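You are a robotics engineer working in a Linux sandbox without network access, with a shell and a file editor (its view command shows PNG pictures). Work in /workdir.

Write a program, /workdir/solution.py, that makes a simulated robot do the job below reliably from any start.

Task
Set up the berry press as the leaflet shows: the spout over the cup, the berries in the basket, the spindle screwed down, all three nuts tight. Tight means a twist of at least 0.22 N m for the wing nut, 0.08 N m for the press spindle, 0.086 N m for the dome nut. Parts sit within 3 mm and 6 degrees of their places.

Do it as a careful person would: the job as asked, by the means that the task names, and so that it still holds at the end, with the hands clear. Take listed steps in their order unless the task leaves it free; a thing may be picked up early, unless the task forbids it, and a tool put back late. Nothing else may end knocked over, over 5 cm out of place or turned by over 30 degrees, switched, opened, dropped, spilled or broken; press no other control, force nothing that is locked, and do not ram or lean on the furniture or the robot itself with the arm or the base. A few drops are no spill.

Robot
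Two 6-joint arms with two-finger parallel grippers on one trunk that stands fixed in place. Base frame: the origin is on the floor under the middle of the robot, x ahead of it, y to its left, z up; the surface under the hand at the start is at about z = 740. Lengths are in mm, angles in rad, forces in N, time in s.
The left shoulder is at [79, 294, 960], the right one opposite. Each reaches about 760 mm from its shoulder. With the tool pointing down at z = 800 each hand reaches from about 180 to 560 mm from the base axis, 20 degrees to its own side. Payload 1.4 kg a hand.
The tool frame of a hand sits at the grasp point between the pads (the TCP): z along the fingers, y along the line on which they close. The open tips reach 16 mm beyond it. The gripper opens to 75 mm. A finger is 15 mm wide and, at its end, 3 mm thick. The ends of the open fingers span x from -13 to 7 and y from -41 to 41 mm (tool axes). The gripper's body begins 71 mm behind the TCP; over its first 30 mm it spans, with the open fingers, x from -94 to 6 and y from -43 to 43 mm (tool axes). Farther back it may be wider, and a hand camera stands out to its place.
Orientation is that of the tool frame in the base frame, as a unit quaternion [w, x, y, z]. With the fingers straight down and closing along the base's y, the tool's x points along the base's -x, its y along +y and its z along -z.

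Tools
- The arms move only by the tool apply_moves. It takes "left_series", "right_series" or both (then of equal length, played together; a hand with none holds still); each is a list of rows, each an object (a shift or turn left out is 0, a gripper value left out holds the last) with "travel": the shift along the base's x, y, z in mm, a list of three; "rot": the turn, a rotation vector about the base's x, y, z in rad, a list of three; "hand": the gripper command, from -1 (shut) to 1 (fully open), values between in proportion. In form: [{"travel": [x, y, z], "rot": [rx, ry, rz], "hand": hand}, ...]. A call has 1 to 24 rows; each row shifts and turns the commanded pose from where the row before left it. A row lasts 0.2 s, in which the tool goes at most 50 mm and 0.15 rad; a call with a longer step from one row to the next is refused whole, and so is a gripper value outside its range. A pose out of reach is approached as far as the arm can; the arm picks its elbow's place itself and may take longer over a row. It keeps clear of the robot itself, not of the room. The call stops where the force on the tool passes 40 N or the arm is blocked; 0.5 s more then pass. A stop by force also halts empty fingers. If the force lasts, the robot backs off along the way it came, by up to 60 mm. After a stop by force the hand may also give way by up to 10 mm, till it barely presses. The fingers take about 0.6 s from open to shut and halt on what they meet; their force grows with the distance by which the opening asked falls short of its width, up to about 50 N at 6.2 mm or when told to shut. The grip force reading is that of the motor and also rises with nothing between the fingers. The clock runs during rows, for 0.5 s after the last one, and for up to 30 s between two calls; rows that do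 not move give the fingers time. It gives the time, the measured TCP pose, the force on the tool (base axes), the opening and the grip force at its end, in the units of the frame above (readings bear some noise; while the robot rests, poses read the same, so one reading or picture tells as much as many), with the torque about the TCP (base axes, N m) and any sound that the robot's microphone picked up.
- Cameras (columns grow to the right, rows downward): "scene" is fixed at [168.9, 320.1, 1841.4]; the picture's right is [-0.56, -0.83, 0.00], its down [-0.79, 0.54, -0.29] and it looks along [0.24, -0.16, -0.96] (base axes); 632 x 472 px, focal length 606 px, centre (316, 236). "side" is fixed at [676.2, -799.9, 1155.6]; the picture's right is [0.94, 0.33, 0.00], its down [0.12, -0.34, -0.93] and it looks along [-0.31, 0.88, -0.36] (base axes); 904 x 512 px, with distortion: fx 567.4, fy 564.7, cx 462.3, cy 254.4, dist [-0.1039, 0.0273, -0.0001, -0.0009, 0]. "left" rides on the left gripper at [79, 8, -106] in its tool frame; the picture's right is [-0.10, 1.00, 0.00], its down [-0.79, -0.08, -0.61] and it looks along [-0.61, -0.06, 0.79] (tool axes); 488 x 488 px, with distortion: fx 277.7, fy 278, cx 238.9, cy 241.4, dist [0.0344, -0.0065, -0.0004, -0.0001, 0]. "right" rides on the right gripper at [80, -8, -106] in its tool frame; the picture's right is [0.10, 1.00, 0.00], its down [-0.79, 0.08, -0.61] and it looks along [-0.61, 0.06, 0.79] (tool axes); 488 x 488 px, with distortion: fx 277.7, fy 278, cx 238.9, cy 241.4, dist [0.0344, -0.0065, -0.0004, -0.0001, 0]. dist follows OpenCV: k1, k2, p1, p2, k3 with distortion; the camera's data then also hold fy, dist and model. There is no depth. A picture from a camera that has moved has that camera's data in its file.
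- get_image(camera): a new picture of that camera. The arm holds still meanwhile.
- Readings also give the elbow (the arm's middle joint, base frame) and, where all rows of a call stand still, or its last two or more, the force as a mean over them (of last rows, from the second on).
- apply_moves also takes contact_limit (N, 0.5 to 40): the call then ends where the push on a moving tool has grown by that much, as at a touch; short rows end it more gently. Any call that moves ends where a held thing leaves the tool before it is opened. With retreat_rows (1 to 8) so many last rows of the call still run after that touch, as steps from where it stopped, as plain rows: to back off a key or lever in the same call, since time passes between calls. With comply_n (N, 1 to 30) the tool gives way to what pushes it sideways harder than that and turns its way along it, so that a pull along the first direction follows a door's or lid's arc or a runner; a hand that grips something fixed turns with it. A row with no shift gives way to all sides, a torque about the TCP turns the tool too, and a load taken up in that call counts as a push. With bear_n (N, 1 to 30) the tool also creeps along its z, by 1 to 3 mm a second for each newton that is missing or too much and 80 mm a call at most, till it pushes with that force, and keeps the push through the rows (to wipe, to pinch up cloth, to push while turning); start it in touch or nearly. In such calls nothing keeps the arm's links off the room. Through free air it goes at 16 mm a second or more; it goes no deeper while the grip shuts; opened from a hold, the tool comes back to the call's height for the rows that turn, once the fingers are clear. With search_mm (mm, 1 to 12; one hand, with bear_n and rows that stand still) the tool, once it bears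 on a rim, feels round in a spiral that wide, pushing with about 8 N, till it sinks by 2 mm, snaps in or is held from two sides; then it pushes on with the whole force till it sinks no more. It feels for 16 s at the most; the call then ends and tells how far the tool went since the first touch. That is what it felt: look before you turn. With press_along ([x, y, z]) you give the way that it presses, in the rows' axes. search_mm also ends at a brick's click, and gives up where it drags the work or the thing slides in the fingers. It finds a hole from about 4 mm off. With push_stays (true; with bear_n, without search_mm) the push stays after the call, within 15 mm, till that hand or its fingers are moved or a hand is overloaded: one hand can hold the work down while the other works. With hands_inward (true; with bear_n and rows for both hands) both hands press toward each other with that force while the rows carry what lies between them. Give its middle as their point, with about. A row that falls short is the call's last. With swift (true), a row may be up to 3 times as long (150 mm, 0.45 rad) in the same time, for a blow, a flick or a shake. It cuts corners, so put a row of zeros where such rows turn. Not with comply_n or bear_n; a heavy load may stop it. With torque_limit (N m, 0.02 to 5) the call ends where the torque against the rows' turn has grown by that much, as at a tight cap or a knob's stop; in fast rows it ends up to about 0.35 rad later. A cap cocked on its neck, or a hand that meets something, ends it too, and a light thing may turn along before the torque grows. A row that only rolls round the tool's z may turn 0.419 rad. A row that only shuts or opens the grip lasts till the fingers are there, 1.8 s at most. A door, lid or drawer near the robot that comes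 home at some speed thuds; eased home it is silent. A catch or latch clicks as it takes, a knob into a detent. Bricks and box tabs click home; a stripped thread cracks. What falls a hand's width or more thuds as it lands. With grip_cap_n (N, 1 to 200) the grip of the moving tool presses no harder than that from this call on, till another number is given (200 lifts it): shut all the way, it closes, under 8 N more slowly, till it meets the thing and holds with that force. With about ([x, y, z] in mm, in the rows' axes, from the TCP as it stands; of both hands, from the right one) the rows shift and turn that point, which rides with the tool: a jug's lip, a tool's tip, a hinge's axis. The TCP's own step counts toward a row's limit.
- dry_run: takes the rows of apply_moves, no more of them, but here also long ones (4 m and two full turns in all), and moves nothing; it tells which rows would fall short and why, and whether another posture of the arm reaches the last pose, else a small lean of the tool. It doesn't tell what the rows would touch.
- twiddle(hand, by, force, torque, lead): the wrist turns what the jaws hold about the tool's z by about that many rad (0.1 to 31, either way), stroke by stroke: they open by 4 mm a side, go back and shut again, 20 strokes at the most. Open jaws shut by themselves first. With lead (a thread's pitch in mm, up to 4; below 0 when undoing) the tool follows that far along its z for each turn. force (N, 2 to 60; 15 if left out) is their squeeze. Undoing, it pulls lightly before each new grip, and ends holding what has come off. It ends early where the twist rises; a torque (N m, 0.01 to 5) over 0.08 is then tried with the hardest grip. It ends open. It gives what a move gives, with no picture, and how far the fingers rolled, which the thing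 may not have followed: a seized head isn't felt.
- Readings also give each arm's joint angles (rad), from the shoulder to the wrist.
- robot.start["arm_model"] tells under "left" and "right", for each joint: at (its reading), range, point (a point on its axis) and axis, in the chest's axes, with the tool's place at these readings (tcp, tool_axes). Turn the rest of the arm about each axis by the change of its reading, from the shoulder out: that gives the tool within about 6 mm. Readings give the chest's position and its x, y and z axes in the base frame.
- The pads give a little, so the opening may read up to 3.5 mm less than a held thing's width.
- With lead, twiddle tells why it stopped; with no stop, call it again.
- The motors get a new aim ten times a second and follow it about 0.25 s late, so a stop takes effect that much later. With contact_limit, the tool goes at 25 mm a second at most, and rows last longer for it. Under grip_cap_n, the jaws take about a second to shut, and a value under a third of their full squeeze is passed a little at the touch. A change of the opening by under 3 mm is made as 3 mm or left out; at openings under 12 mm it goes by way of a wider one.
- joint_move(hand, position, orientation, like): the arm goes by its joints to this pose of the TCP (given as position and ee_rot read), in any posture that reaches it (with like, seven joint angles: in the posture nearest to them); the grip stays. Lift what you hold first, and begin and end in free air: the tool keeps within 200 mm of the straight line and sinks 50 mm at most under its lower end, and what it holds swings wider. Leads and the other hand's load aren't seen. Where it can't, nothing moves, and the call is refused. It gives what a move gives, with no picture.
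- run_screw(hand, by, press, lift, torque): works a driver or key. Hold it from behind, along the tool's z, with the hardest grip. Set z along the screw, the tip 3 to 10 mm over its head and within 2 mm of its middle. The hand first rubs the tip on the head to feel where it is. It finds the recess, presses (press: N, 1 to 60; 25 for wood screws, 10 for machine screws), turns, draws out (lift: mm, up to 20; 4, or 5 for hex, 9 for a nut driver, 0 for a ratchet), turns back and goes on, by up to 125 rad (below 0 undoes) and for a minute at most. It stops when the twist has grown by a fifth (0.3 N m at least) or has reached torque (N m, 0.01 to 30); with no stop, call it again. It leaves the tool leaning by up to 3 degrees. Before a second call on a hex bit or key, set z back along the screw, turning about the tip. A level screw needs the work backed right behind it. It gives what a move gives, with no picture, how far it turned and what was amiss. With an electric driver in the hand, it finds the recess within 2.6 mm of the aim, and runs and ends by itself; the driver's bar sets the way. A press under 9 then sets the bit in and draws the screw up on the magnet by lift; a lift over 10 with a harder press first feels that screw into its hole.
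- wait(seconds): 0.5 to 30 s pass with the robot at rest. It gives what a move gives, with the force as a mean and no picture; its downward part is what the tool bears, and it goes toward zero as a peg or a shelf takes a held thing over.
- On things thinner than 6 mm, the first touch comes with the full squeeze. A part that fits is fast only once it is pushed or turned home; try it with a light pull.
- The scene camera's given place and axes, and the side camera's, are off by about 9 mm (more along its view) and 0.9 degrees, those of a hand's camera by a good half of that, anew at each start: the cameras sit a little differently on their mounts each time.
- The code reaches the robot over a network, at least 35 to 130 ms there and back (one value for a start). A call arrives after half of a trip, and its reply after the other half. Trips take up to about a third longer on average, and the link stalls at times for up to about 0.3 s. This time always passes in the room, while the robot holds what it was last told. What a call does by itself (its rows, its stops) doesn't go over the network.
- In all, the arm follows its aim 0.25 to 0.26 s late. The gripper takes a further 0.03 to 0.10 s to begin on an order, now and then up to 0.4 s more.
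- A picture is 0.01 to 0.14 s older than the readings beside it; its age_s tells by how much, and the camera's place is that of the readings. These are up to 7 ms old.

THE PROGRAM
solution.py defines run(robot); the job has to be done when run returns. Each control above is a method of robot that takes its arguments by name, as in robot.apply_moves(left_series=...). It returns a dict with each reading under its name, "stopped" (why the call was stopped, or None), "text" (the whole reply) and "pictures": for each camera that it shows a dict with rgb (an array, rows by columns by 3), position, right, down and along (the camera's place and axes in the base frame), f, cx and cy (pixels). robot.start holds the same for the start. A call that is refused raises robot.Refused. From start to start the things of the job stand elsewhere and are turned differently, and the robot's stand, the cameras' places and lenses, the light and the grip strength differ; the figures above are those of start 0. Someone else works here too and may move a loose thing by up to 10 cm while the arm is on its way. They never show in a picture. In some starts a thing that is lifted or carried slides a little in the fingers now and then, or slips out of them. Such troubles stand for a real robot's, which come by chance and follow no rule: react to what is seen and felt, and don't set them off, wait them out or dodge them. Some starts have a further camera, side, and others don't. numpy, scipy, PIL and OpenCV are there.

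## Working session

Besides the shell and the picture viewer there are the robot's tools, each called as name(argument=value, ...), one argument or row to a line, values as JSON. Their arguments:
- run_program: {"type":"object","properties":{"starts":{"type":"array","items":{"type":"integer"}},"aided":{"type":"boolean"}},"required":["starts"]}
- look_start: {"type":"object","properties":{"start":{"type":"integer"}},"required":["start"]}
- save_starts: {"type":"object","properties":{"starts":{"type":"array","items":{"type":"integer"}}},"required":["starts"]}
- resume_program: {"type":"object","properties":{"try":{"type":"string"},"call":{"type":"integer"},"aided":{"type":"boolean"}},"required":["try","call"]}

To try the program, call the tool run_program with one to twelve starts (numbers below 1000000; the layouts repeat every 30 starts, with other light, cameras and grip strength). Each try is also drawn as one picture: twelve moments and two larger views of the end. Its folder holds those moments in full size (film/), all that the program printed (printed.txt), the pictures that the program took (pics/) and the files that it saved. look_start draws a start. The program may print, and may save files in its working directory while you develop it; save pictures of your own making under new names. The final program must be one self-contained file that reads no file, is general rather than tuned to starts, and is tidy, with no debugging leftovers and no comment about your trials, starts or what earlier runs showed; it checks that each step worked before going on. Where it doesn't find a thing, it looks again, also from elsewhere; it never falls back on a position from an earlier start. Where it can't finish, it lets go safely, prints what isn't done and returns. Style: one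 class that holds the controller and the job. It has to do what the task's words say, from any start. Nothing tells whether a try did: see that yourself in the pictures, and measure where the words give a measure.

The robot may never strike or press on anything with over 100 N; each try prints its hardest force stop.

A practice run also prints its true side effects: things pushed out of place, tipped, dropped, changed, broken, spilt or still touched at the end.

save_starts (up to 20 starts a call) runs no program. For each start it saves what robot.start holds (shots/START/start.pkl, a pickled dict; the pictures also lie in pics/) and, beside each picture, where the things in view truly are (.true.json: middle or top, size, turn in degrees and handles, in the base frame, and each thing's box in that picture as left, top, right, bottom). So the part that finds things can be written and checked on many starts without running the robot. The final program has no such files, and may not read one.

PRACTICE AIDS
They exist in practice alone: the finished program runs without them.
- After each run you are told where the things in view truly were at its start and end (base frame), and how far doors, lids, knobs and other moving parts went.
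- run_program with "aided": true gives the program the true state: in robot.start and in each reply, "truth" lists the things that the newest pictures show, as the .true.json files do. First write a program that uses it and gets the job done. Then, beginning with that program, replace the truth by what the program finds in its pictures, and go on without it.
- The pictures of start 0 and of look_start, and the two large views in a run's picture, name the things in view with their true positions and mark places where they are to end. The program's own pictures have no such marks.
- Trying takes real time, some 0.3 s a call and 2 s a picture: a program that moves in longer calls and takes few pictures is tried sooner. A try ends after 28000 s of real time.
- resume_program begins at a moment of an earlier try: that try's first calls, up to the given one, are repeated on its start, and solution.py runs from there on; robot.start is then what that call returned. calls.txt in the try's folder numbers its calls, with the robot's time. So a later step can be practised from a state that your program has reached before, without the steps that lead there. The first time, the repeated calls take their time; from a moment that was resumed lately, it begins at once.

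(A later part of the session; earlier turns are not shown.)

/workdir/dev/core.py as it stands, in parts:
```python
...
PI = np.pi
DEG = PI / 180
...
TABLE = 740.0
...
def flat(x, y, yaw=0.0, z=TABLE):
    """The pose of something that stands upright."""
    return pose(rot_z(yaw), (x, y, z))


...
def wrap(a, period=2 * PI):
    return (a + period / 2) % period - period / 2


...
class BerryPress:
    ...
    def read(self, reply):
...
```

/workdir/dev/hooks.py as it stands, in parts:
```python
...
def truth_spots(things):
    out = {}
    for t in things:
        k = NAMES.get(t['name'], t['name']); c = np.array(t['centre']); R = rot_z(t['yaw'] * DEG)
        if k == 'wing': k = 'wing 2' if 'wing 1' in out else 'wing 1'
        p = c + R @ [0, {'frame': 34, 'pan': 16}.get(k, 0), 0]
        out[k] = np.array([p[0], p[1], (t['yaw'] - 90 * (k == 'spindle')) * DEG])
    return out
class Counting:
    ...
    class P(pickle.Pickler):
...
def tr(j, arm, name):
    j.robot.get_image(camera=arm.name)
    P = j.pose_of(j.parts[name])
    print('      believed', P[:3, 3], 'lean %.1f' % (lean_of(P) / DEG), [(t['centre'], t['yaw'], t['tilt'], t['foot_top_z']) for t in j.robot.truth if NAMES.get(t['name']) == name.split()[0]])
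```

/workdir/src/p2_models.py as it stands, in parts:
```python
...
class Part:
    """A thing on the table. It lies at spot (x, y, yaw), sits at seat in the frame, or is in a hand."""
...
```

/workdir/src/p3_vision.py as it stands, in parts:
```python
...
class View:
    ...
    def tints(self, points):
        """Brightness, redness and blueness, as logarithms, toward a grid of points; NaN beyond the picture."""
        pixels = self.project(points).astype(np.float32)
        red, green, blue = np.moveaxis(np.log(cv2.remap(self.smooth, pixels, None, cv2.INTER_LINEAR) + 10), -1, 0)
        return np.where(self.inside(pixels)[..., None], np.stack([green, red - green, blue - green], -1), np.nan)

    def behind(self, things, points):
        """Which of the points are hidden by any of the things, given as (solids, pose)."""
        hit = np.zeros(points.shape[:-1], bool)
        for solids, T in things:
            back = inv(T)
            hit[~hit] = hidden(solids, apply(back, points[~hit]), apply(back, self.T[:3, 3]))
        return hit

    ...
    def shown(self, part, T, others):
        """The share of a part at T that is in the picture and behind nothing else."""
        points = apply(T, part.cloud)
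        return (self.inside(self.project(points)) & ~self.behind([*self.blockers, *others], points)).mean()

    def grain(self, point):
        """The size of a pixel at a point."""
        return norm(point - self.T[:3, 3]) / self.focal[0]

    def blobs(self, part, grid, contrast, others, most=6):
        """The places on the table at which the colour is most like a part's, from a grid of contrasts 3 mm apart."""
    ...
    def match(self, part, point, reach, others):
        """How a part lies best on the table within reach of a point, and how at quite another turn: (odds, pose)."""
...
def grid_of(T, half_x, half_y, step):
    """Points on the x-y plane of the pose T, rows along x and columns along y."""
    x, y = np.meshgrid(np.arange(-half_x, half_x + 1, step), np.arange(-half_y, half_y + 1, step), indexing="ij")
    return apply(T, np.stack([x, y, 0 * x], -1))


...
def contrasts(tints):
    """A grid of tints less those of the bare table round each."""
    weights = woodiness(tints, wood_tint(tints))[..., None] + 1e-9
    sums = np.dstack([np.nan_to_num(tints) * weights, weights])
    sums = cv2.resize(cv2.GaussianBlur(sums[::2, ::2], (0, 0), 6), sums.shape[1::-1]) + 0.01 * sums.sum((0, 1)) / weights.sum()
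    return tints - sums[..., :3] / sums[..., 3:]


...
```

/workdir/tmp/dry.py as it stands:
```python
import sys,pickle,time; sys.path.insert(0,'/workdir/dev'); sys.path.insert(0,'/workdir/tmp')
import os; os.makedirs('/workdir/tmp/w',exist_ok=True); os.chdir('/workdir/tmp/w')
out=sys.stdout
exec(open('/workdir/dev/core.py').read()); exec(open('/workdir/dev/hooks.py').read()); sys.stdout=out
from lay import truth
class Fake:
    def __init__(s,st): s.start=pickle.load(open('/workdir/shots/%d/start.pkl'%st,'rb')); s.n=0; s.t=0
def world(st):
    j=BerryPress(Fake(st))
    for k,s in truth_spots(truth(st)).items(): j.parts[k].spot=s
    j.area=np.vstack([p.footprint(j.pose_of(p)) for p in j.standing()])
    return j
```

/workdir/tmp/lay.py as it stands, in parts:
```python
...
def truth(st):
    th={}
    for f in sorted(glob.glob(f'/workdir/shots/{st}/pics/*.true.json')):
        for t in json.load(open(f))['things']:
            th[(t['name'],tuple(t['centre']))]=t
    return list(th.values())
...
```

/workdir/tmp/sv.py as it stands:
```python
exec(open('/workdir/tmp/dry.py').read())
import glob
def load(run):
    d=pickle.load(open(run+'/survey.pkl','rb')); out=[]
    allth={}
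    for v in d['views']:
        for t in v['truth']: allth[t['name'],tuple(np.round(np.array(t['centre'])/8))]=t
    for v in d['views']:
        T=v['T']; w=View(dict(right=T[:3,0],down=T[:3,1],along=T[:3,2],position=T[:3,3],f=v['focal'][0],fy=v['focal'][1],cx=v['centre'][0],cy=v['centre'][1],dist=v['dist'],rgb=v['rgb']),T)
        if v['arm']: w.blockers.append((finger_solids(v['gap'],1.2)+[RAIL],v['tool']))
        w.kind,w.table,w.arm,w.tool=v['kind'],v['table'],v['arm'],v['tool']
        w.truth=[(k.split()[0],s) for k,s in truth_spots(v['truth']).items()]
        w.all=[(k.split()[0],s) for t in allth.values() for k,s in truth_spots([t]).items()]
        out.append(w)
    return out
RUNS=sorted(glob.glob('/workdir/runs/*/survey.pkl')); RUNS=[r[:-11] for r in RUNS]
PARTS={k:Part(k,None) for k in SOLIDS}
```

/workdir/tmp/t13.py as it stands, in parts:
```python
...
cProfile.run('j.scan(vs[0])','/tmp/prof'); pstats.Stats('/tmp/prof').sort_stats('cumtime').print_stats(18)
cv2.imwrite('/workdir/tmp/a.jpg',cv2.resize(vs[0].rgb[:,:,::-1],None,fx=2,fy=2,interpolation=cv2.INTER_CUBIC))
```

run_program(
  starts=[60,61,62,63,64,65,66,67,68,69,70,71],
  aided=true,
)

```text
start 60: the program ran to its end; ended at 108 s after 37 calls; force stops 0; side effects: none; picture: runs/045_start60/film.png
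truly, at the start (base frame, mm): berry press frame middle [458.0, 109.0, 830.0], turned -70.0 degrees; enamel juice cup middle [258.0, 281.0, 757.0], turned 73.0 degrees; spouted juice pan middle [501.0, 332.0, 750.0], turned 98.0 degrees; grooved drain disc middle [366.0, 301.0, 745.0], turned -105.0 degrees; perforated press basket middle [539.0, 494.0, 774.0], turned 32.0 degrees; muslin berry parcel middle [426.0, 480.0, 761.0], turned -101.0 degrees; pressing plate middle [277.0, 123.0, 756.0], turned 58.0 degrees; press yoke middle [358.0, -275.0, 750.0], turned 174.0 degrees; cross handle middle [319.0, -159.0, 745.0], turned 169.0 degrees; wing nut middle [378.0, -60.0, 750.0], turned -11.0 degrees; wing nut middle [517.0, -146.0, 750.0], turned 66.0 degrees; press spindle middle [555.0, -243.0, 751.0], turned -57.0 degrees; dome nut middle [359.0, -394.0, 750.0], turned 3.0 degrees; spindle holder middle [445.0, -110.0, 753.0], turned -90.0 degrees
truly, at the end (base frame, mm): berry press frame middle [458.0, 109.0, 830.0], turned -70.0 degrees; enamel juice cup middle [258.0, 281.0, 757.0], turned 73.0 degrees; spouted juice pan middle [501.0, 332.0, 750.0], turned 98.0 degrees; grooved drain disc middle [366.0, 301.0, 745.0], turned -105.0 degrees; perforated press basket middle [539.0, 494.0, 774.0], turned 32.0 degrees; muslin berry parcel middle [426.0, 480.0, 761.0], turned -101.0 degrees; pressing plate middle [277.0, 123.0, 756.0], turned 58.0 degrees; press yoke middle [358.0, -275.0, 750.0], turned 174.0 degrees; cross handle middle [319.0, -159.0, 745.0], turned 169.0 degrees; wing nut middle [378.0, -60.0, 750.0], turned -11.0 degrees; wing nut middle [517.0, -146.0, 750.0], turned 66.0 degrees; press spindle middle [555.0, -243.0, 751.0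], turned -57.0 degrees; dome nut middle [359.0, -394.0, 750.0], turned 3.0 degrees; leaflet middle [729.0, 320.0, 873.0], turned -90.0 degrees; spindle holder middle [445.0, -110.0, 753.0], turned -90.0 degrees

start 61: the program ran to its end; ended at 123 s after 40 calls; force stops 0; side effects: none; picture: runs/045_start61/film.png
truly, at the start (base frame, mm): berry press frame middle [388.0, 328.0, 830.0], turned -34.0 degrees; enamel juice cup middle [431.0, 530.0, 757.0], turned 21.0 degrees; spouted juice pan middle [210.0, 476.0, 750.0], turned -176.0 degrees; grooved drain disc middle [8.0, 528.0, 745.0], turned 61.0 degrees; perforated press basket middle [193.0, 705.0, 774.0], turned 21.0 degrees; muslin berry parcel middle [120.0, 571.0, 761.0], turned -9.0 degrees; pressing plate middle [346.0, 101.0, 756.0], turned -149.0 degrees; press yoke middle [684.0, 191.0, 750.0], turned -32.0 degrees; cross handle middle [599.0, 143.0, 745.0], turned -49.0 degrees; wing nut middle [787.0, 359.0, 750.0], turned 35.0 degrees; wing nut middle [477.0, 37.0, 750.0], turned -112.0 degrees; press spindle middle [630.0, 503.0, 751.0], turned 114.0 degrees; dome nut middle [616.0, -67.0, 750.0], turned -160.0 degrees; spindle holder middle [534.0, 237.0, 753.0], turned -45.0 degrees; leaflet middle [430.0, 742.0, 873.0], turned -45.0 degrees
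truly, at the end (base frame, mm): berry press frame middle [388.0, 328.0, 830.0], turned -34.0 degrees; enamel juice cup middle [431.0, 530.0, 757.0], turned 21.0 degrees; spouted juice pan middle [210.0, 476.0, 750.0], turned -176.0 degrees; grooved drain disc middle [8.0, 528.0, 745.0], turned 61.0 degrees; perforated press basket middle [193.0, 705.0, 774.0], turned 21.0 degrees; muslin berry parcel middle [120.0, 571.0, 761.0], turned -9.0 degrees; pressing plate middle [346.0, 101.0, 756.0], turned -149.0 degrees; press yoke middle [684.0, 191.0, 750.0], turned -32.0 degrees; cross handle middle [599.0, 143.0, 745.0], turned -49.0 degrees; wing nut middle [787.0, 359.0, 750.0], turned 35.0 degrees; wing nut middle [477.0, 37.0, 750.0], turned -112.0 degrees; press spindle middle [630.0, 503.0, 751.0], turned 114.0 degrees; dome nut middle [616.0, -67.0, 750.0], turned -160.0 degrees; leaflet middle [430.0, 742.0, 873.0], turned -45.0 degrees; spindle holder middle [534.0, 237.0, 753.0], turned -45.0 degrees

start 62: the program ran to its end; ended at 97 s after 34 calls; force stops 0; side effects: none; picture: runs/045_start62/film.png
truly, at the start (base frame, mm): berry press frame middle [371.0, 111.0, 830.0], turned -101.0 degrees; enamel juice cup middle [205.0, 83.0, 757.0], turned -124.0 degrees; spouted juice pan middle [459.0, 321.0, 750.0], turned -63.0 degrees; grooved drain disc middle [383.0, 641.0, 745.0], turned -137.0 degrees; perforated press basket middle [435.0, 497.0, 774.0], turned 37.0 degrees; muslin berry parcel middle [291.0, 440.0, 761.0], turned -57.0 degrees; pressing plate middle [260.0, -339.0, 756.0], turned -51.0 degrees; press yoke middle [563.0, -130.0, 750.0], turned 172.0 degrees; cross handle middle [387.0, -325.0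, 745.0], turned 87.0 degrees; wing nut middle [353.0, -132.0, 750.0], turned -68.0 degrees; wing nut middle [255.0, -107.0, 750.0], turned 120.0 degrees; press spindle middle [304.0, -206.0, 751.0], turned -58.0 degrees; dome nut middle [539.0, 5.0, 750.0], turned 69.0 degrees; spindle holder middle [395.0, -60.0, 753.0], turned -90.0 degrees; leaflet middle [675.0, 249.0, 873.0], turned -91.0 degrees
truly, at the end (base frame, mm): berry press frame middle [371.0, 111.0, 830.0], turned -101.0 degrees; enamel juice cup middle [205.0, 83.0, 757.0], turned -124.0 degrees; spouted juice pan middle [459.0, 321.0, 750.0], turned -63.0 degrees; grooved drain disc middle [383.0, 641.0, 745.0], turned -137.0 degrees; perforated press basket middle [435.0, 497.0, 774.0], turned 37.0 degrees; muslin berry parcel middle [291.0, 440.0, 761.0], turned -57.0 degrees; pressing plate middle [260.0, -339.0, 756.0], turned -51.0 degrees; press yoke middle [563.0, -130.0, 750.0], turned 172.0 degrees; cross handle middle [387.0, -325.0, 745.0], turned 87.0 degrees; wing nut middle [353.0, -132.0, 750.0], turned -68.0 degrees; press spindle middle [304.0, -206.0, 751.0], turned -58.0 degrees; dome nut middle [539.0, 5.0, 750.0], turned 69.0 degrees; spindle holder middle [395.0, -60.0, 753.0], turned -90.0 degrees

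start 63: the program ran to its end; ended at 94 s after 34 calls; force stops 0; side effects: none; picture: runs/045_start63/film.png
truly, at the start (base frame, mm): berry press frame middle [349.0, 38.0, 830.0], turned -3.0 degrees; enamel juice cup middle [533.0, 85.0, 757.0], turned -149.0 degrees; spouted juice pan middle [486.0, 301.0, 750.0], turned -91.0 degrees; grooved drain disc middle [346.0, 197.0, 745.0], turned 151.0 degrees; perforated press basket middle [282.0, 436.0, 774.0], turned -135.0 degrees; muslin berry parcel middle [468.0, 419.0, 761.0], turned -73.0 degrees; pressing plate middle [450.0, -276.0, 756.0], turned 24.0 degrees; press yoke middle [547.0, -153.0, 750.0], turned 107.0 degrees; cross handle middle [637.0, 37.0, 745.0], turned 99.0 degrees; wing nut middle [590.0, -360.0, 750.0], turned 31.0 degrees; wing nut middle [252.0, -229.0, 750.0], turned -120.0 degrees; press spindle middle [680.0, -113.0, 751.0], turned 18.0 degrees; dome nut middle [378.0, -286.0, 750.0], turned 36.0 degrees; spindle holder middle [445.0, -110.0, 753.0], turned -90.0 degrees; leaflet middle [723.0, 338.0, 873.0], turned -89.0 degrees
truly, at the end (base frame, mm): berry press frame middle [349.0, 38.0, 830.0], turned -3.0 degrees; enamel juice cup middle [533.0, 85.0, 757.0], turned -149.0 degrees; spouted juice pan middle [486.0, 301.0, 750.0], turned -91.0 degrees; grooved drain disc middle [346.0, 197.0, 745.0], turned 151.0 degrees; perforated press basket middle [282.0, 436.0, 774.0], turned -135.0 degrees; muslin berry parcel middle [468.0, 419.0, 761.0], turned -73.0 degrees; pressing plate middle [450.0, -276.0, 756.0], turned 24.0 degrees; press yoke middle [547.0, -153.0, 750.0], turned 107.0 degrees; cross handle middle [637.0, 37.0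, 745.0], turned 99.0 degrees; wing nut middle [590.0, -360.0, 750.0], turned 31.0 degrees; wing nut middle [252.0, -229.0, 750.0], turned -120.0 degrees; press spindle middle [680.0, -113.0, 751.0], turned 18.0 degrees; dome nut middle [378.0, -286.0, 750.0], turned 36.0 degrees; spindle holder middle [445.0, -110.0, 753.0], turned -90.0 degrees

start 64: the program ran to its end; ended at 121 s after 37 calls; force stops 0; side effects: none; picture: runs/045_start64/film.png
truly, at the start (base frame, mm): berry press frame middle [505.0, 56.0, 830.0], turned -102.0 degrees; enamel juice cup middle [302.0, 175.0, 757.0], turned 83.0 degrees; spouted juice pan middle [490.0, 283.0, 750.0], turned -2.0 degrees; grooved drain disc middle [534.0, 488.0, 745.0], turned 160.0 degrees; perforated press basket middle [376.0, 268.0, 774.0], turned -31.0 degrees; muslin berry parcel middle [423.0, 437.0, 761.0], turned -68.0 degrees; pressing plate middle [324.0, 39.0, 756.0], turned 138.0 degrees; press yoke middle [701.0, -91.0, 750.0], turned 63.0 degrees; cross handle middle [424.0, -381.0, 745.0], turned 86.0 degrees; wing nut middle [321.0, -105.0, 750.0], turned 95.0 degrees; wing nut middle [331.0, -58.0, 750.0], turned 0.0 degrees; press spindle middle [486.0, -234.0, 751.0], turned -112.0 degrees; dome nut middle [374.0, -145.0, 750.0], turned 107.0 degrees; spindle holder middle [495.0, -110.0, 753.0], turned -90.0 degrees
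truly, at the end (base frame, mm): berry press frame middle [505.0, 56.0, 830.0], turned -102.0 degrees; enamel juice cup middle [302.0, 175.0, 757.0], turned 83.0 degrees; spouted juice pan middle [490.0, 283.0, 750.0], turned -2.0 degrees; grooved drain disc middle [534.0, 488.0, 745.0], turned 160.0 degrees; perforated press basket middle [376.0, 268.0, 774.0], turned -31.0 degrees; muslin berry parcel middle [423.0, 437.0, 761.0], turned -68.0 degrees; pressing plate middle [324.0, 39.0, 756.0], turned 138.0 degrees; press yoke middle [701.0, -91.0, 750.0], turned 63.0 degrees; cross handle middle [424.0, -381.0, 745.0], turned 86.0 degrees; wing nut middle [321.0, -105.0, 750.0], turned 95.0 degrees; wing nut middle [331.0, -58.0, 750.0], turned 0.0 degrees; press spindle middle [486.0, -234.0, 751.0], turned -112.0 degrees; dome nut middle [374.0, -145.0, 750.0], turned 107.0 degrees; leaflet middle [757.0, 295.0, 873.0], turned -91.0 degrees; spindle holder middle [495.0, -110.0, 753.0], turned -90.0 degrees

start 65: the program ran to its end; ended at 343 s after 94 calls; force stops 0; side effects: none; picture: runs/045_start65/film.png
truly, at the start (base frame, mm): berry press frame middle [396.0, 73.0, 830.0], turned 22.0 degrees; enamel juice cup middle [252.0, 350.0, 757.0], turned -45.0 degrees; spouted juice pan middle [386.0, 298.0, 750.0], turned -99.0 degrees; grooved drain disc middle [209.0, 75.0, 745.0], turned -50.0 degrees; perforated press basket middle [449.0, 420.0, 774.0], turned 164.0 degrees; muslin berry parcel middle [398.0, 511.0, 761.0], turned -61.0 degrees; pressing plate middle [218.0, -265.0, 756.0], turned -132.0 degrees; press yoke middle [642.0, -202.0, 750.0], turned 20.0 degrees; cross handle middle [284.0, -158.0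, 745.0], turned 113.0 degrees; wing nut middle [616.0, -68.0, 750.0], turned 72.0 degrees; wing nut middle [301.0, -400.0, 750.0], turned 69.0 degrees; press spindle middle [208.0, -16.0, 751.0], turned 133.0 degrees; dome nut middle [381.0, -276.0, 750.0], turned 105.0 degrees; spindle holder middle [395.0, -110.0, 753.0], turned -90.0 degrees; leaflet middle [675.0, 336.0, 873.0], turned -90.0 degrees
truly, at the end (base frame, mm): berry press frame middle [396.0, 73.0, 830.0], turned 22.0 degrees; enamel juice cup middle [252.0, 350.0, 757.0], turned -45.0 degrees; spouted juice pan middle [386.0, 298.0, 750.0], turned -99.0 degrees; grooved drain disc middle [209.0, 75.0, 745.0], turned -50.0 degrees; perforated press basket middle [449.0, 420.0, 774.0], turned 164.0 degrees; muslin berry parcel middle [398.0, 511.0, 761.0], turned -61.0 degrees; pressing plate middle [218.0, -265.0, 756.0], turned -132.0 degrees; press yoke middle [642.0, -202.0, 750.0], turned 20.0 degrees; cross handle middle [284.0, -158.0, 745.0], turned 113.0 degrees; wing nut middle [616.0, -68.0, 750.0], turned 72.0 degrees; wing nut middle [301.0, -400.0, 750.0], turned 69.0 degrees; press spindle middle [208.0, -16.0, 751.0], turned 133.0 degrees; dome nut middle [381.0, -276.0, 750.0], turned 105.0 degrees; leaflet middle [675.0, 336.0, 873.0], turned -90.0 degrees; spindle holder middle [395.0, -110.0, 753.0], turned -90.0 degrees

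start 66: the program ran to its end; ended at 109 s after 37 calls; force stops 0; side effects: none; picture: runs/045_start66/film.png
truly, at the start (base frame, mm): berry press frame middle [540.0, 31.0, 830.0], turned -15.0 degrees; enamel juice cup middle [501.0, 231.0, 757.0], turned -162.0 degrees; spouted juice pan middle [604.0, 267.0, 750.0], turned 0.0 degrees; grooved drain disc middle [630.0, 474.0, 745.0], turned 134.0 degrees; perforated press basket middle [368.0, 237.0, 774.0], turned 177.0 degrees; muslin berry parcel middle [396.0, 445.0, 761.0], turned -106.0 degrees; pressing plate middle [360.0, 128.0, 756.0], turned -177.0 degrees; press yoke middle [590.0, -251.0, 750.0], turned 90.0 degrees; cross handle middle [507.0, -271.0, 745.0], turned -170.0 degrees; wing nut middle [473.0, -461.0, 750.0], turned 138.0 degrees; wing nut middle [400.0, -217.0, 750.0], turned -62.0 degrees; press spindle middle [346.0, 4.0, 751.0], turned 176.0 degrees; dome nut middle [337.0, -101.0, 750.0], turned 64.0 degrees
truly, at the end (base frame, mm): berry press frame middle [540.0, 31.0, 830.0], turned -15.0 degrees; enamel juice cup middle [501.0, 231.0, 757.0], turned -162.0 degrees; spouted juice pan middle [604.0, 267.0, 750.0], turned 0.0 degrees; grooved drain disc middle [630.0, 474.0, 745.0], turned 134.0 degrees; perforated press basket middle [368.0, 237.0, 774.0], turned 177.0 degrees; muslin berry parcel middle [396.0, 445.0, 761.0], turned -106.0 degrees; pressing plate middle [360.0, 128.0, 756.0], turned -177.0 degrees; press yoke middle [590.0, -251.0, 750.0], turned 90.0 degrees; cross handle middle [507.0, -271.0, 745.0], turned -170.0 degrees; wing nut middle [473.0, -461.0, 750.0], turned 138.0 degrees; wing nut middle [400.0, -217.0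, 750.0], turned -62.0 degrees; press spindle middle [346.0, 4.0, 751.0], turned 176.0 degrees; dome nut middle [337.0, -101.0, 750.0], turned 64.0 degrees; leaflet middle [779.0, 270.0, 873.0], turned -90.0 degrees

start 67: the program ran to its end; ended at 113 s after 38 calls; force stops 0; side effects: none; picture: runs/045_start67/film.png
truly, at the start (base frame, mm): berry press frame middle [472.0, 69.0, 830.0], turned 31.0 degrees; enamel juice cup middle [309.0, 309.0, 757.0], turned 147.0 degrees; spouted juice pan middle [433.0, 310.0, 750.0], turned 11.0 degrees; grooved drain disc middle [367.0, 475.0, 745.0], turned 99.0 degrees; perforated press basket middle [507.0, 547.0, 774.0], turned -111.0 degrees; muslin berry parcel middle [451.0, 437.0, 761.0], turned -104.0 degrees; pressing plate middle [346.0, -134.0, 756.0], turned -158.0 degrees; press yoke middle [665.0, -239.0, 750.0], turned 175.0 degrees; cross handle middle [435.0, -439.0, 745.0], turned 77.0 degrees; wing nut middle [296.0, 103.0, 750.0], turned 156.0 degrees; wing nut middle [336.0, -295.0, 750.0], turned 86.0 degrees; press spindle middle [715.0, -57.0, 751.0], turned 52.0 degrees; dome nut middle [238.0, -348.0, 750.0], turned -20.0 degrees; spindle holder middle [445.0, -110.0, 753.0], turned -90.0 degrees; leaflet middle [724.0, 301.0, 873.0], turned -89.0 degrees
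truly, at the end (base frame, mm): berry press frame middle [472.0, 69.0, 830.0], turned 31.0 degrees; enamel juice cup middle [309.0, 309.0, 757.0], turned 147.0 degrees; spouted juice pan middle [433.0, 310.0, 750.0], turned 11.0 degrees; grooved drain disc middle [367.0, 475.0, 745.0], turned 99.0 degrees; perforated press basket middle [507.0, 547.0, 774.0], turned -111.0 degrees; muslin berry parcel middle [451.0, 437.0, 761.0], turned -104.0 degrees; pressing plate middle [346.0, -134.0, 756.0], turned -158.0 degrees; press yoke middle [665.0, -239.0, 750.0], turned 175.0 degrees; cross handle middle [435.0, -439.0, 745.0], turned 77.0 degrees; wing nut middle [296.0, 103.0, 750.0], turned 156.0 degrees; wing nut middle [336.0, -295.0, 750.0], turned 86.0 degrees; press spindle middle [715.0, -57.0, 751.0], turned 52.0 degrees; dome nut middle [238.0, -348.0, 750.0], turned -20.0 degrees; spindle holder middle [445.0, -110.0, 753.0], turned -90.0 degrees

start 68: the program ran to its end; ended at 115 s after 36 calls; force stops 0; side effects: none; picture: runs/045_start68/film.png
truly, at the start (base frame, mm): berry press frame middle [475.0, 14.0, 830.0], turned 23.0 degrees; enamel juice cup middle [382.0, 490.0, 757.0], turned 131.0 degrees; spouted juice pan middle [545.0, 244.0, 750.0], turned 7.0 degrees; grooved drain disc middle [421.0, 352.0, 745.0], turned -113.0 degrees; perforated press basket middle [664.0, 281.0, 774.0], turned 107.0 degrees; muslin berry parcel middle [544.0, 444.0, 761.0], turned -114.0 degrees; pressing plate middle [440.0, -248.0, 756.0], turned 106.0 degrees; press yoke middle [760.0, -146.0, 750.0], turned -12.0 degrees; cross handle middle [544.0, -427.0, 745.0], turned -89.0 degrees; wing nut middle [631.0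, -299.0, 750.0], turned 3.0 degrees; wing nut middle [476.0, -309.0, 750.0], turned -179.0 degrees; press spindle middle [681.0, 39.0, 751.0], turned -27.0 degrees; dome nut middle [345.0, -275.0, 750.0], turned -15.0 degrees; spindle holder middle [545.0, -160.0, 753.0], turned -90.0 degrees
truly, at the end (base frame, mm): berry press frame middle [475.0, 14.0, 830.0], turned 23.0 degrees; enamel juice cup middle [382.0, 490.0, 757.0], turned 131.0 degrees; spouted juice pan middle [545.0, 244.0, 750.0], turned 7.0 degrees; grooved drain disc middle [421.0, 352.0, 745.0], turned -113.0 degrees; perforated press basket middle [664.0, 281.0, 774.0], turned 107.0 degrees; muslin berry parcel middle [544.0, 444.0, 761.0], turned -114.0 degrees; pressing plate middle [440.0, -248.0, 756.0], turned 106.0 degrees; press yoke middle [760.0, -146.0, 750.0], turned -12.0 degrees; cross handle middle [544.0, -427.0, 745.0], turned -89.0 degrees; wing nut middle [631.0, -299.0, 750.0], turned 3.0 degrees; wing nut middle [476.0, -309.0, 750.0], turned -179.0 degrees; press spindle middle [681.0, 39.0, 751.0], turned -27.0 degrees; dome nut middle [345.0, -275.0, 750.0], turned -15.0 degrees; spindle holder middle [545.0, -160.0, 753.0], turned -90.0 degrees

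start 69: the program ran to its end; ended at 103 s after 34 calls; force stops 0; side effects: none; picture: runs/045_start69/film.png
truly, at the start (base frame, mm): berry press frame middle [485.0, 87.0, 830.0], turned 174.0 degrees; enamel juice cup middle [349.0, 381.0, 757.0], turned -53.0 degrees; spouted juice pan middle [499.0, 321.0, 750.0], turned 27.0 degrees; grooved drain disc middle [315.0, 181.0, 745.0], turned -18.0 degrees; perforated press basket middle [347.0, 484.0, 774.0], turned -12.0 degrees; muslin berry parcel middle [505.0, 504.0, 761.0], turned -88.0 degrees; pressing plate middle [717.0, -59.0, 756.0], turned -99.0 degrees; press yoke middle [588.0, -315.0, 750.0], turned 59.0 degrees; cross handle middle [460.0, -289.0, 745.0], turned -5.0 degrees; wing nut middle [350.0, -60.0, 750.0], turned -79.0 degrees; wing nut middle [354.0, -251.0, 750.0], turned 165.0 degrees; press spindle middle [400.0, -99.0, 751.0], turned 159.0 degrees; dome nut middle [350.0, -169.0, 750.0], turned -107.0 degrees; spindle holder middle [495.0, -110.0, 753.0], turned -90.0 degrees
truly, at the end (base frame, mm): berry press frame middle [485.0, 87.0, 830.0], turned 174.0 degrees; enamel juice cup middle [349.0, 381.0, 757.0], turned -53.0 degrees; spouted juice pan middle [499.0, 321.0, 750.0], turned 27.0 degrees; grooved drain disc middle [315.0, 181.0, 745.0], turned -18.0 degrees; perforated press basket middle [347.0, 484.0, 774.0], turned -12.0 degrees; muslin berry parcel middle [505.0, 504.0, 761.0], turned -88.0 degrees; pressing plate middle [717.0, -59.0, 756.0], turned -99.0 degrees; press yoke middle [588.0, -315.0, 750.0], turned 59.0 degrees; cross handle middle [460.0, -289.0, 745.0], turned -5.0 degrees; wing nut middle [350.0, -60.0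, 750.0], turned -79.0 degrees; wing nut middle [354.0, -251.0, 750.0], turned 165.0 degrees; press spindle middle [400.0, -99.0, 751.0], turned 159.0 degrees; dome nut middle [350.0, -169.0, 750.0], turned -107.0 degrees; spindle holder middle [495.0, -110.0, 753.0], turned -90.0 degrees; leaflet middle [735.0, 215.0, 873.0], turned -92.0 degrees

start 70: the program ran to its end; ended at 99 s after 33 calls; force stops 0; side effects: none; picture: runs/045_start70/film.png
truly, at the start (base frame, mm): berry press frame middle [644.0, -134.0, 830.0], turned 24.0 degrees; enamel juice cup middle [254.0, 367.0, 757.0], turned -26.0 degrees; spouted juice pan middle [422.0, 198.0, 750.0], turned -72.0 degrees; grooved drain disc middle [275.0, 199.0, 745.0], turned 22.0 degrees; perforated press basket middle [477.0, 416.0, 774.0], turned 72.0 degrees; muslin berry parcel middle [396.0, 388.0, 761.0], turned -103.0 degrees; pressing plate middle [329.0, 46.0, 756.0], turned -161.0 degrees; press yoke middle [442.0, -395.0, 750.0], turned -173.0 degrees; cross handle middle [449.0, -242.0, 745.0], turned 173.0 degrees; wing nut middle [315.0, -255.0, 750.0], turned -130.0 degrees; wing nut middle [271.0, -318.0, 750.0], turned 97.0 degrees; press spindle middle [423.0, -16.0, 751.0], turned 66.0 degrees; dome nut middle [273.0, -129.0, 750.0], turned 167.0 degrees; spindle holder middle [445.0, -110.0, 753.0], turned -90.0 degrees
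truly, at the end (base frame, mm): berry press frame middle [644.0, -134.0, 830.0], turned 24.0 degrees; enamel juice cup middle [254.0, 367.0, 757.0], turned -26.0 degrees; spouted juice pan middle [422.0, 198.0, 750.0], turned -72.0 degrees; grooved drain disc middle [275.0, 199.0, 745.0], turned 22.0 degrees; perforated press basket middle [477.0, 416.0, 774.0], turned 72.0 degrees; muslin berry parcel middle [396.0, 388.0, 761.0], turned -103.0 degrees; pressing plate middle [329.0, 46.0, 756.0], turned -161.0 degrees; press yoke middle [442.0, -395.0, 750.0], turned -173.0 degrees; cross handle middle [449.0, -242.0, 745.0], turned 173.0 degrees; wing nut middle [315.0, -255.0, 750.0], turned -130.0 degrees; wing nut middle [271.0, -318.0, 750.0], turned 97.0 degrees; press spindle middle [423.0, -16.0, 751.0], turned 66.0 degrees; dome nut middle [273.0, -129.0, 750.0], turned 167.0 degrees; spindle holder middle [445.0, -110.0, 753.0], turned -90.0 degrees

start 71: the program ran to its end; ended at 133 s after 40 calls; force stops 0; side effects: none; picture: runs/045_start71/film.png
truly, at the start (base frame, mm): berry press frame middle [502.0, -55.0, 830.0], turned -91.0 degrees; enamel juice cup middle [341.0, 160.0, 757.0], turned -144.0 degrees; spouted juice pan middle [511.0, 223.0, 750.0], turned 153.0 degrees; grooved drain disc middle [332.0, 30.0, 745.0], turned -132.0 degrees; perforated press basket middle [561.0, 380.0, 774.0], turned -38.0 degrees; muslin berry parcel middle [413.0, 377.0, 761.0], turned -64.0 degrees; pressing plate middle [652.0, -345.0, 756.0], turned 131.0 degrees; press yoke middle [708.0, -124.0, 750.0], turned -38.0 degrees; cross handle middle [400.0, -273.0, 745.0], turned -3.0 degrees; wing nut middle [302.0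, -157.0, 750.0], turned -87.0 degrees; wing nut middle [359.0, -459.0, 750.0], turned -145.0 degrees; press spindle middle [344.0, -76.0, 751.0], turned 143.0 degrees; dome nut middle [472.0, -383.0, 750.0], turned 87.0 degrees; spindle holder middle [495.0, -210.0, 753.0], turned -90.0 degrees
truly, at the end (base frame, mm): berry press frame middle [502.0, -55.0, 830.0], turned -91.0 degrees; enamel juice cup middle [341.0, 160.0, 757.0], turned -144.0 degrees; spouted juice pan middle [511.0, 223.0, 750.0], turned 153.0 degrees; grooved drain disc middle [332.0, 30.0, 745.0], turned -132.0 degrees; perforated press basket middle [561.0, 380.0, 774.0], turned -38.0 degrees; muslin berry parcel middle [413.0, 377.0, 761.0], turned -64.0 degrees; pressing plate middle [652.0, -345.0, 756.0], turned 131.0 degrees; press yoke middle [708.0, -124.0, 750.0], turned -38.0 degrees; cross handle middle [400.0, -273.0, 745.0], turned -3.0 degrees; wing nut middle [302.0, -157.0, 750.0], turned -87.0 degrees; wing nut middle [359.0, -459.0, 750.0], turned -145.0 degrees; press spindle middle [344.0, -76.0, 751.0], turned 143.0 degrees; dome nut middle [472.0, -383.0, 750.0], turned 87.0 degrees; spindle holder middle [495.0, -210.0, 753.0], turned -90.0 degrees
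```

```bash
cd /workdir; cat > tmp/t14.py <<'E'
exec(open('/workdir/tmp/dry.py').read())
import glob
for run in sorted(glob.glob('/workdir/runs/%s_*'%sys.argv[1])):
    st=int(run.split('start')[1]); tr=truth_spots(truth(st%30)); sp=pickle.load(open(run+'/spots.pkl','rb')); o=open(run+'/out.txt').read()
    row=[]
    for k,(s,t) in sp.items():
        c=[v for a,v in tr.items() if a.split()[0]==k.split()[0]]
        if s is None: row.append(k+':NONE'); continue
        if not c: continue
        v=min(c,key=lambda v:norm(v[:2]-s[:2])); P=Part(k,None); dy=wrap(s[2]-v[2],2*PI/P.yaws)/DEG if P.yaws<24 and k!='spindle' else 0
        d=norm(v[:2]-s[:2]); row.append('%s%.0f%s%s'%(k[:2],d,'(y%.0f)'%dy if abs(dy)>4 else '','[T%.1f]'%t if t<3.5 and k!='leaflet' else ''))
    print(st,o.count('LOOK'),'CRASH' in o,o.strip().split('\n')[-1][7:30],' '.join(row))
E
python3 tmp/t14.py 045; grep -v "see\|find" runs/045_start65/out.txt | cut -c1-150 | head -40
```

```text
60 4 False t 107.8 cpu 57.02323780 fr12 ho8 le11 cu15 pa14 di14 ba17 be17 pl13 yo5 wi8 wi10 sp14 ha7 do4
61 6 False t 122.6 cpu 70.47902103 fr12 ho11 le14 cu15 pa15 di17 ba17 be16 pl12 yo11 wi12 wi11 sp13 ha10 do10
62 3 False t 96.8 cpu 54.156365464 fr3 ho4 le5 cu4 pa1 di3 ba2 be4 pl6 yo4 wi6 wi4 sp9 ha6 do4
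63 3 False t 94.0 cpu 54.456923395 fr3 ho1 le5 cu4 pa5 di3 ba4 be6 pl1 yo1 wi2 wi3 sp6 ha3 do2
64 4 False t 121.1 cpu 67.00290037 fr18 ho19 cu9 pa19 di25 ba14 be19 pl10 yo39 wi11 wi12 sp21 ha22 do14
65 24 False t 343.1 cpu 171.3989783 fr2 ho5 le6 cu2 pa1 di2 ba2 be3 pl7 yo7 wi6 wi9 spindle:NONE ha5 do6
66 4 False t 109.3 cpu 57.51650559 fr16 ho12 cu18 pa22 di25 ba15 be22 pl14 yo15 wi10 wi16 sp9 ha14 do8
67 5 False t 113.3 cpu 61.24566641 fr5 ho4 cu3 pa4 di2 ba2 be4 pl5 yo4 wi4 wi5 sp9 ha6 do5
68 4 False t 114.7 cpu 66.37336183 fr4 ho3 cu8 pa5 di5 ba5 be8 pl4 yo3 wi3 wi2 sp5 ha3 do4
69 3 False t 102.4 cpu 50.49380016 fr10 ho13 cu6 pa9 di7 ba9 be12 pl13 yo13 wi11 wi10 sp13 ha13 do11
70 2 False t 98.9 cpu 50.33538417 fr18 ho11 cu20 pa17 di13 ba23 be22 pl9 yo16 wi11 wi10 sp11 ha13 do6
71 5 False t 132.7 cpu 68.69787742 fr3 ho1 cu3 pa5 di3 ba4 be4 pl2 yo3 wi2 wi1 sp2 ha1 do1
mount 0.9504706557963185
mount 0.9642250429126509
CAL [ 0.11 -0.45 -0.01 -1.24  0.19 -0.5   0.52  0.03  0.15 -0.08] [388.87 104.1    0.38]
CAL [-1.63 -0.33  0.57  0.58 -2.01  1.65  0.66  0.04 -0.04 -0.26] [385.76  99.9    0.37]
LOOK right [ 190.76 -100.61 1080.61] 71.0 {'holder': np.float64(0.2), 'leaflet': 3.0, 'cup': np.float64(1.4), 'pan': 1.5, 'disc': np.float64(1.1), 'ba
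LOOK left [ 227.25  411.04 1091.76] 91.5 {'leaflet': 3.0, 'cup': np.float64(1.4), 'pan': 1.5, 'basket': np.float64(1.4), 'berries': np.float64(1.3), '
LOOK right [ 419.52 -287.18 1058.35] 103.6 {'leaflet': 3.0, 'plate': np.float64(1.1), 'yoke': 1.5, 'wing 1': np.float64(3.0), 'wing 2': 0.0, 'spindle'
LOOK right [ 182.55 -278.94 1023.65] 114.7 {'leaflet': 3.0, 'plate': np.float64(1.1), 'wing 2': 0.0, 'spindle': 0.0}
LOOK left [ 362.28  124.79 1032.73] 128.8 {'leaflet': 3.0, 'plate': np.float64(1.1), 'wing 2': 0.0, 'spindle': 0.0}
LOOK right [ 116.24 -425.46 1054.82] 143.3 {'leaflet': 3.0, 'plate': np.float64(1.1), 'wing 2': np.float64(1.8), 'spindle': 0.0}
LOOK left [  45.5   435.43 1065.67] 153.9 {'leaflet': 3.0, 'spindle': 0.0}
LOOK left [ 121.64  205.38 1034.26] 162.6 {'leaflet': 3.0, 'spindle': 0.0}
LOOK left [306.06 547.75 957.93] 171.7 {'spindle': 0.0}
LOOK right [ 377.75 -468.94 1053.77] 181.1 {'spindle': 0.0}
LOOK right [ 380.08 -126.28  948.97] 189.7 {'spindle': 0.0}
LOOK left [177.55 362.55 958.66] 201.2 {'spindle': 0.0}
LOOK left [ 393.15  435.81 1015.16] 210.6 {'spindle': 0.0}
LOOK right [ 248.52 -441.84  968.02] 220.1 {'spindle': 0.0}
LOOK left [ 300.7   254.43 1128.57] 230.4 {'spindle': 0.0}
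LOOK right [ 251.3     9.18 1021.69] 246.3 {'spindle': 0.0}
LOOK right [ 506.51 -229.5   948.09] 255.6 {'spindle': 0.0}
LOOK left [105.86 540.24 919.98] 266.6 {'spindle': 0.0}
LOOK right [  41.43 -189.3  1088.16] 276.7 {'spindle': 0.0}
LOOK right [ 205.51 -228.17  878.44] 288.9 {'spindle': 0.0}
LOOK left [  83.67  130.91 1128.77] 302.8 {'spindle': 0.0}
LOOK right [ 406.54  -80.1  1086.52] 322.2 {'spindle': 0.0}
LOOK left [ 360.53  579.5  1096.75] 336.1 {'spindle': 0.0}
LOOK left [ 466.72  284.32 1097.97] 343.1 {'spindle': 0.0}
SURVEY t 343.1 cpu 171.398978336
```

```bash
cd /workdir && ls runs/045_start65/pics | head -80 | tr '\n' ' '; cat runs/045_start65/pics/*_left.json | head -c 600; grep -c spindle runs/045_start65/pics/*.true.json 2>/dev/null | head -40; grep "find spindle" runs/045_start65/out.txt
```

```text
000_left.json 000_left.png 000_right.json 000_right.png 000_scene.json 000_scene.png 000_side.json 000_side.png 004_scene.json 004_scene.png 007_left.json 007_left.png 009_left.json 009_left.png 011_right.json 011_right.png 013_right.json 013_right.png 016_left.json 016_left.png 018_left.json 018_left.png 022_left.json 022_left.png 026_right.json 026_right.png 029_right.json 029_right.png 032_right.json 032_right.png 035_right.json 035_right.png 039_left.json 039_left.png 043_right.json 043_right.png 046_right.json 046_right.png 050_left.json 050_left.png 055_right.json 055_right.png 059_left.json 059_left.png 062_left.json 062_left.png 065_left.json 065_left.png 069_right.json 069_right.png 071_right.json 071_right.png 075_left.json 075_left.png 078_left.json 078_left.png 082_right.json 082_right.png 086_left.json 086_left.png 091_right.json 091_right.png 094_right.json 094_right.png 097_left.json 097_left.png 101_right.json 101_right.png 104_right.json 104_right.png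 107_left.json 107_left.png 113_right.json 113_right.png 117_left.json 117_left.png 119_left.json 119_left.png {"position": [239.0, 107.0, 1079.0], "right": [0.0987, 0.9951, 0.0043], "down": [0.7823, -0.0802, 0.6178], "along": [0.6151, -0.0576, -0.7863], "f": 277.7, "cx": 238.9, "cy": 241.4, "fy": 278.0, "dist": [0.0344, -0.0065, -0.0004, -0.0001, 0], "model": "radial", "age_s": 0.048}{"position": [134.2, 401.1, 1093.4], "right": [-0.6973, 0.7168, 0.008], "down": [0.5286, 0.5066, 0.6812], "along": [0.4842, 0.4792, -0.7321], "f": 277.7, "cx": 238.9, "cy": 241.4, "fy": 278.0, "dist": [0.0344, -0.0065, -0.0004, -0.0001, 0], "model": "radial", "age_s": 0.049}{"position": [134.2, 401.2, 1093.4], "right": [-
```

```bash
cd /workdir && cat > tmp/where.py <<'E'
# where.py RUNDIR x y z [r_mm]: crops of all pictures round a point
import sys,glob,json,cv2,numpy as np
run=glob.glob('/workdir/runs/'+sys.argv[1]+'*')[0]; p=np.array(list(map(float,sys.argv[2:5]))); R=float(sys.argv[5]) if len(sys.argv)>5 else 100; ims=[]
for f in sorted(glob.glob(run+'/pics/*.png')):
    c=json.load(open(f[:-3]+'json')); l=np.array([c['right'],c['down'],c['along']])@(p-c['position'])
    if l[2]<20: continue
    u=l[:2]/l[2]*c['f']+(c['cx'],c['cy']); im=cv2.imread(f)
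    if not (0<u[0]<im.shape[1] and 0<u[1]<im.shape[0]): continue
    r=int(R*c['f']/l[2]); im=cv2.resize(cv2.getRectSubPix(im,(2*r,2*r),tuple(map(float,u))),(250,250),interpolation=cv2.INTER_CUBIC)
    if 'left' in f or 'right' in f: im=im[::-1,::-1].copy()
    cv2.putText(im,f.split('/')[-1][:-4],(3,14),0,.5,(255,255,255),1); ims.append(im)
ims=ims[-int(sys.argv[6]):] if len(sys.argv)>6 else ims[:24]
while len(ims)%6: ims.append(ims[0]*0)
cv2.imwrite('/workdir/tmp/a.jpg',np.vstack([np.hstack(ims[i:i+6]) for i in range(0,len(ims),6)]))
E
python3 tmp/where.py 045_start65 208 -16 750
```

```text
(no output)
```

View /workdir/tmp/a.jpg

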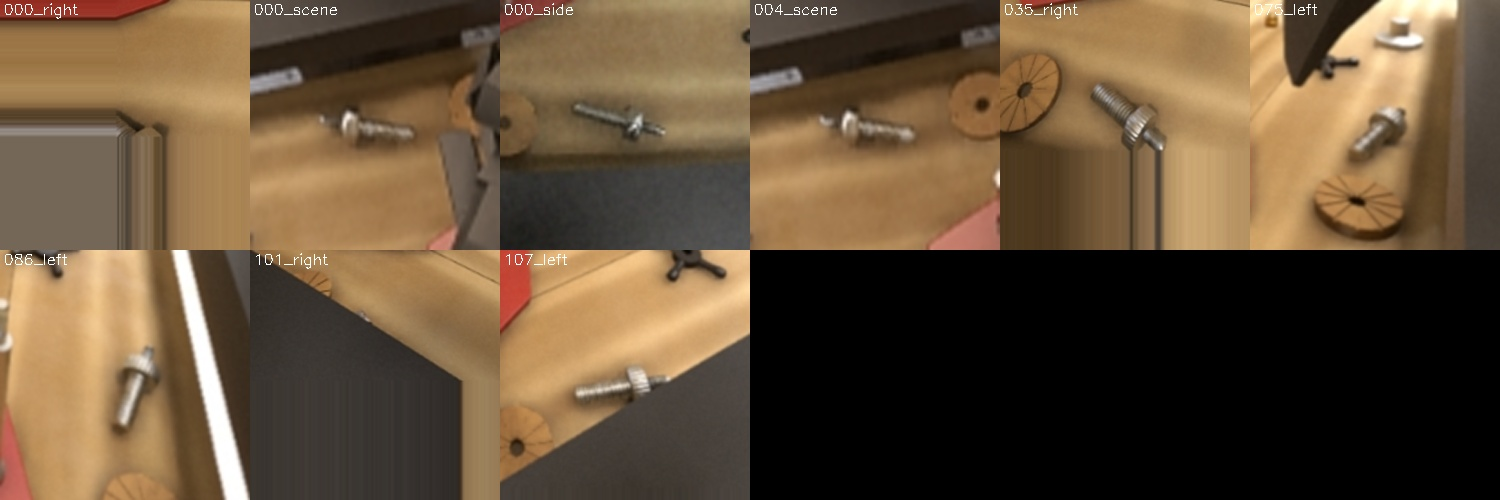

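```bash
cd /workdir && cat > tmp/t15.py <<'E'
exec(open('/workdir/tmp/sv.py').read())
# blob recall and mean contrast of the thing's pixels
res={}
for run in RUNS[int(sys.argv[1])::2]:
    for i,v in enumerate(load(run)):
        if i not in (0,2,5,7,8,9,11,13,16,17,18,19): continue
        G=grid_of(v.table,330,610,3); C=contrasts(v.tints(G))
        for kind in ('spindle','wing','dome','disc','basket','cup','plate'):
            p=PARTS[kind]; big=[(PARTS[a].solids,flat(*s)) for a,s in v.all if a in('frame','leaflet')]
            B=None
            for a,s in v.all:
                P=flat(*s)@p.rest
                if a!=kind or v.shown(p,P,big)<0.95 or v.grain(P[:3,3])>(3.5 if v.kind=='scene' else 2.2): continue
                m=sorted(v.match(p,np.r_[s[:2],TABLE],0.4*p.radius+28,big),key=lambda x:-x[0])
                if not m or m[0][0]<-1.5: continue
                T=m[0][1]
                if B is None: B=v.blobs(p,G,C,big,30)
                d=norm(B[:,:2]-(T@inv(p.rest))[:2,3],axis=1); k=np.flatnonzero(d<0.6*p.radius+(30 if kind=='basket' else 8))
                near=norm(G[...,:2]-T[:2,3],axis=2)<150; ins=near.copy(); ins[near]=v.behind([(p.solids,T)],G[near])
                res.setdefault(kind,[]).append((run[-11:],i,v.kind,k[0] if len(k) else 99,m[0][0],np.nanmean(C[ins],0),np.nanstd(C[ins],0),d.min() if len(d) else 0))
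pickle.dump(res,open('/workdir/tmp/rec%s.pkl'%sys.argv[1],'wb'))
E
export OMP_NUM_THREADS=1; python3 tmp/t15.py 0 & python3 tmp/t15.py 1; wait; cat > tmp/t16.py <<'E'
import pickle,numpy as np
np.set_printoptions(precision=2,suppress=True,linewidth=200)
R=[pickle.load(open('/workdir/tmp/rec%d.pkl'%h,'rb')) for h in (0,1)]
for k in R[0]:
    for sc in (True,False):
        r=[x for x in R[0][k]+R[1][k] if (x[2]=='scene')==sc]
        print(k,'scene' if sc else 'hand',sorted(int(x[3]) for x in r)[len(r)//2:],len(r),'mean',np.mean([x[5] for x in r],0),'sd',np.std([x[5] for x in r],0),'within',np.mean([x[6] for x in r],0),'odds',np.percentile([x[4] for x in r],[10,50]))
E
python3 tmp/t16.py
```

```text
spindle scene [7, 15, 15, 16, 23, 24, 99] 14 mean [-0.1  -0.08  0.16] sd [0.08 0.01 0.02] within [0.26 0.06 0.1 ] odds [1.66 3.08]
spindle hand [2, 2, 2, 2, 2, 2, 2, 2, 2, 3, 3, 3, 4, 4, 5, 99, 99, 99, 99] 37 mean [-0.19 -0.08  0.16] sd [0.08 0.01 0.02] within [0.29 0.06 0.11] odds [0.87 2.92]
wing scene [2, 2, 2, 2, 2, 2, 3, 3, 3, 3, 3, 5, 6] 25 mean [-0.25  0.07 -0.2 ] sd [0.13 0.02 0.04] within [0.22 0.05 0.11] odds [0.89 3.23]
wing hand [1, 1, 1, 1, 1, 1, 1, 1, 1, 1, 1, 1, 1, 1, 1, 1, 1, 1, 1, 1, 1, 1, 1, 1, 1, 1, 1, 1, 1, 1, 1, 1, 2, 2, 2, 2, 2, 2, 2, 2, 2, 2, 2, 2, 3, 3, 6] 94 mean [-0.51  0.15 -0.45] sd [0.1  0.03 0.08] within [0.28 0.07 0.22] odds [4.31 6.27]
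dome scene [1, 1, 1, 1, 2, 2, 2, 3] 15 mean [-0.39  0.11 -0.29] sd [0.07 0.02 0.04] within [0.28 0.08 0.2 ] odds [4.65 6.08]
dome hand [0, 0, 0, 0, 0, 0, 0, 0, 0, 0, 0, 0, 0, 0, 0, 0, 0, 0, 0, 1, 1, 1] 44 mean [-0.44  0.15 -0.48] sd [0.06 0.01 0.05] within [0.27 0.08 0.22] odds [3.42 5.17]
disc scene [0, 0, 0, 0, 0, 4, 11] 14 mean [-0.1   0.07 -0.09] sd [0.09 0.01 0.02] within [0.1  0.02 0.03] odds [1.52 3.89]
disc hand [0, 0, 0, 0, 0, 0, 0, 0, 0, 0, 0, 1] 24 mean [-0.15  0.08 -0.12] sd [0.06 0.01 0.02] within [0.22 0.02 0.05] odds [3.92 6.21]
basket scene [0, 0, 0, 0, 0, 1, 1, 1] 16 mean [-0.2  -0.03  0.06] sd [0.04 0.01 0.01] within [0.22 0.04 0.07] odds [3.62 4.75]
basket hand [4, 4, 99, 99, 99, 99, 99, 99, 99, 99, 99, 99, 99, 99, 99, 99, 99, 99, 99, 99, 99] 42 mean [-0.24 -0.03  0.06] sd [0.09 0.01 0.04] within [0.29 0.05 0.1 ] odds [1.75 3.7 ]
cup scene [0, 0, 1, 1, 1, 1, 6, 9] 16 mean [-0.13 -0.12  0.24] sd [0.06 0.01 0.02] within [0.14 0.03 0.04] odds [6.22 6.9 ]
cup hand [0, 0, 0, 0, 0, 0, 1, 1, 1, 99, 99, 99, 99, 99, 99] 29 mean [-0.17 -0.12  0.25] sd [0.08 0.02 0.03] within [0.22 0.05 0.09] odds [3.99 6.52]
plate scene [1, 1, 1, 1, 1, 1, 2, 3] 16 mean [ 0.24 -0.15  0.27] sd [0.06 0.01 0.01] within [0.27 0.04 0.06] odds [4.78 5.76]
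plate hand [0, 0, 0, 0, 0, 0, 0, 0, 0, 0, 0, 0, 0, 0, 0, 0, 0, 3, 7] 38 mean [ 0.04 -0.11  0.22] sd [0.08 0.02 0.03] within [0.27 0.05 0.09] odds [3.22 4.88]
```

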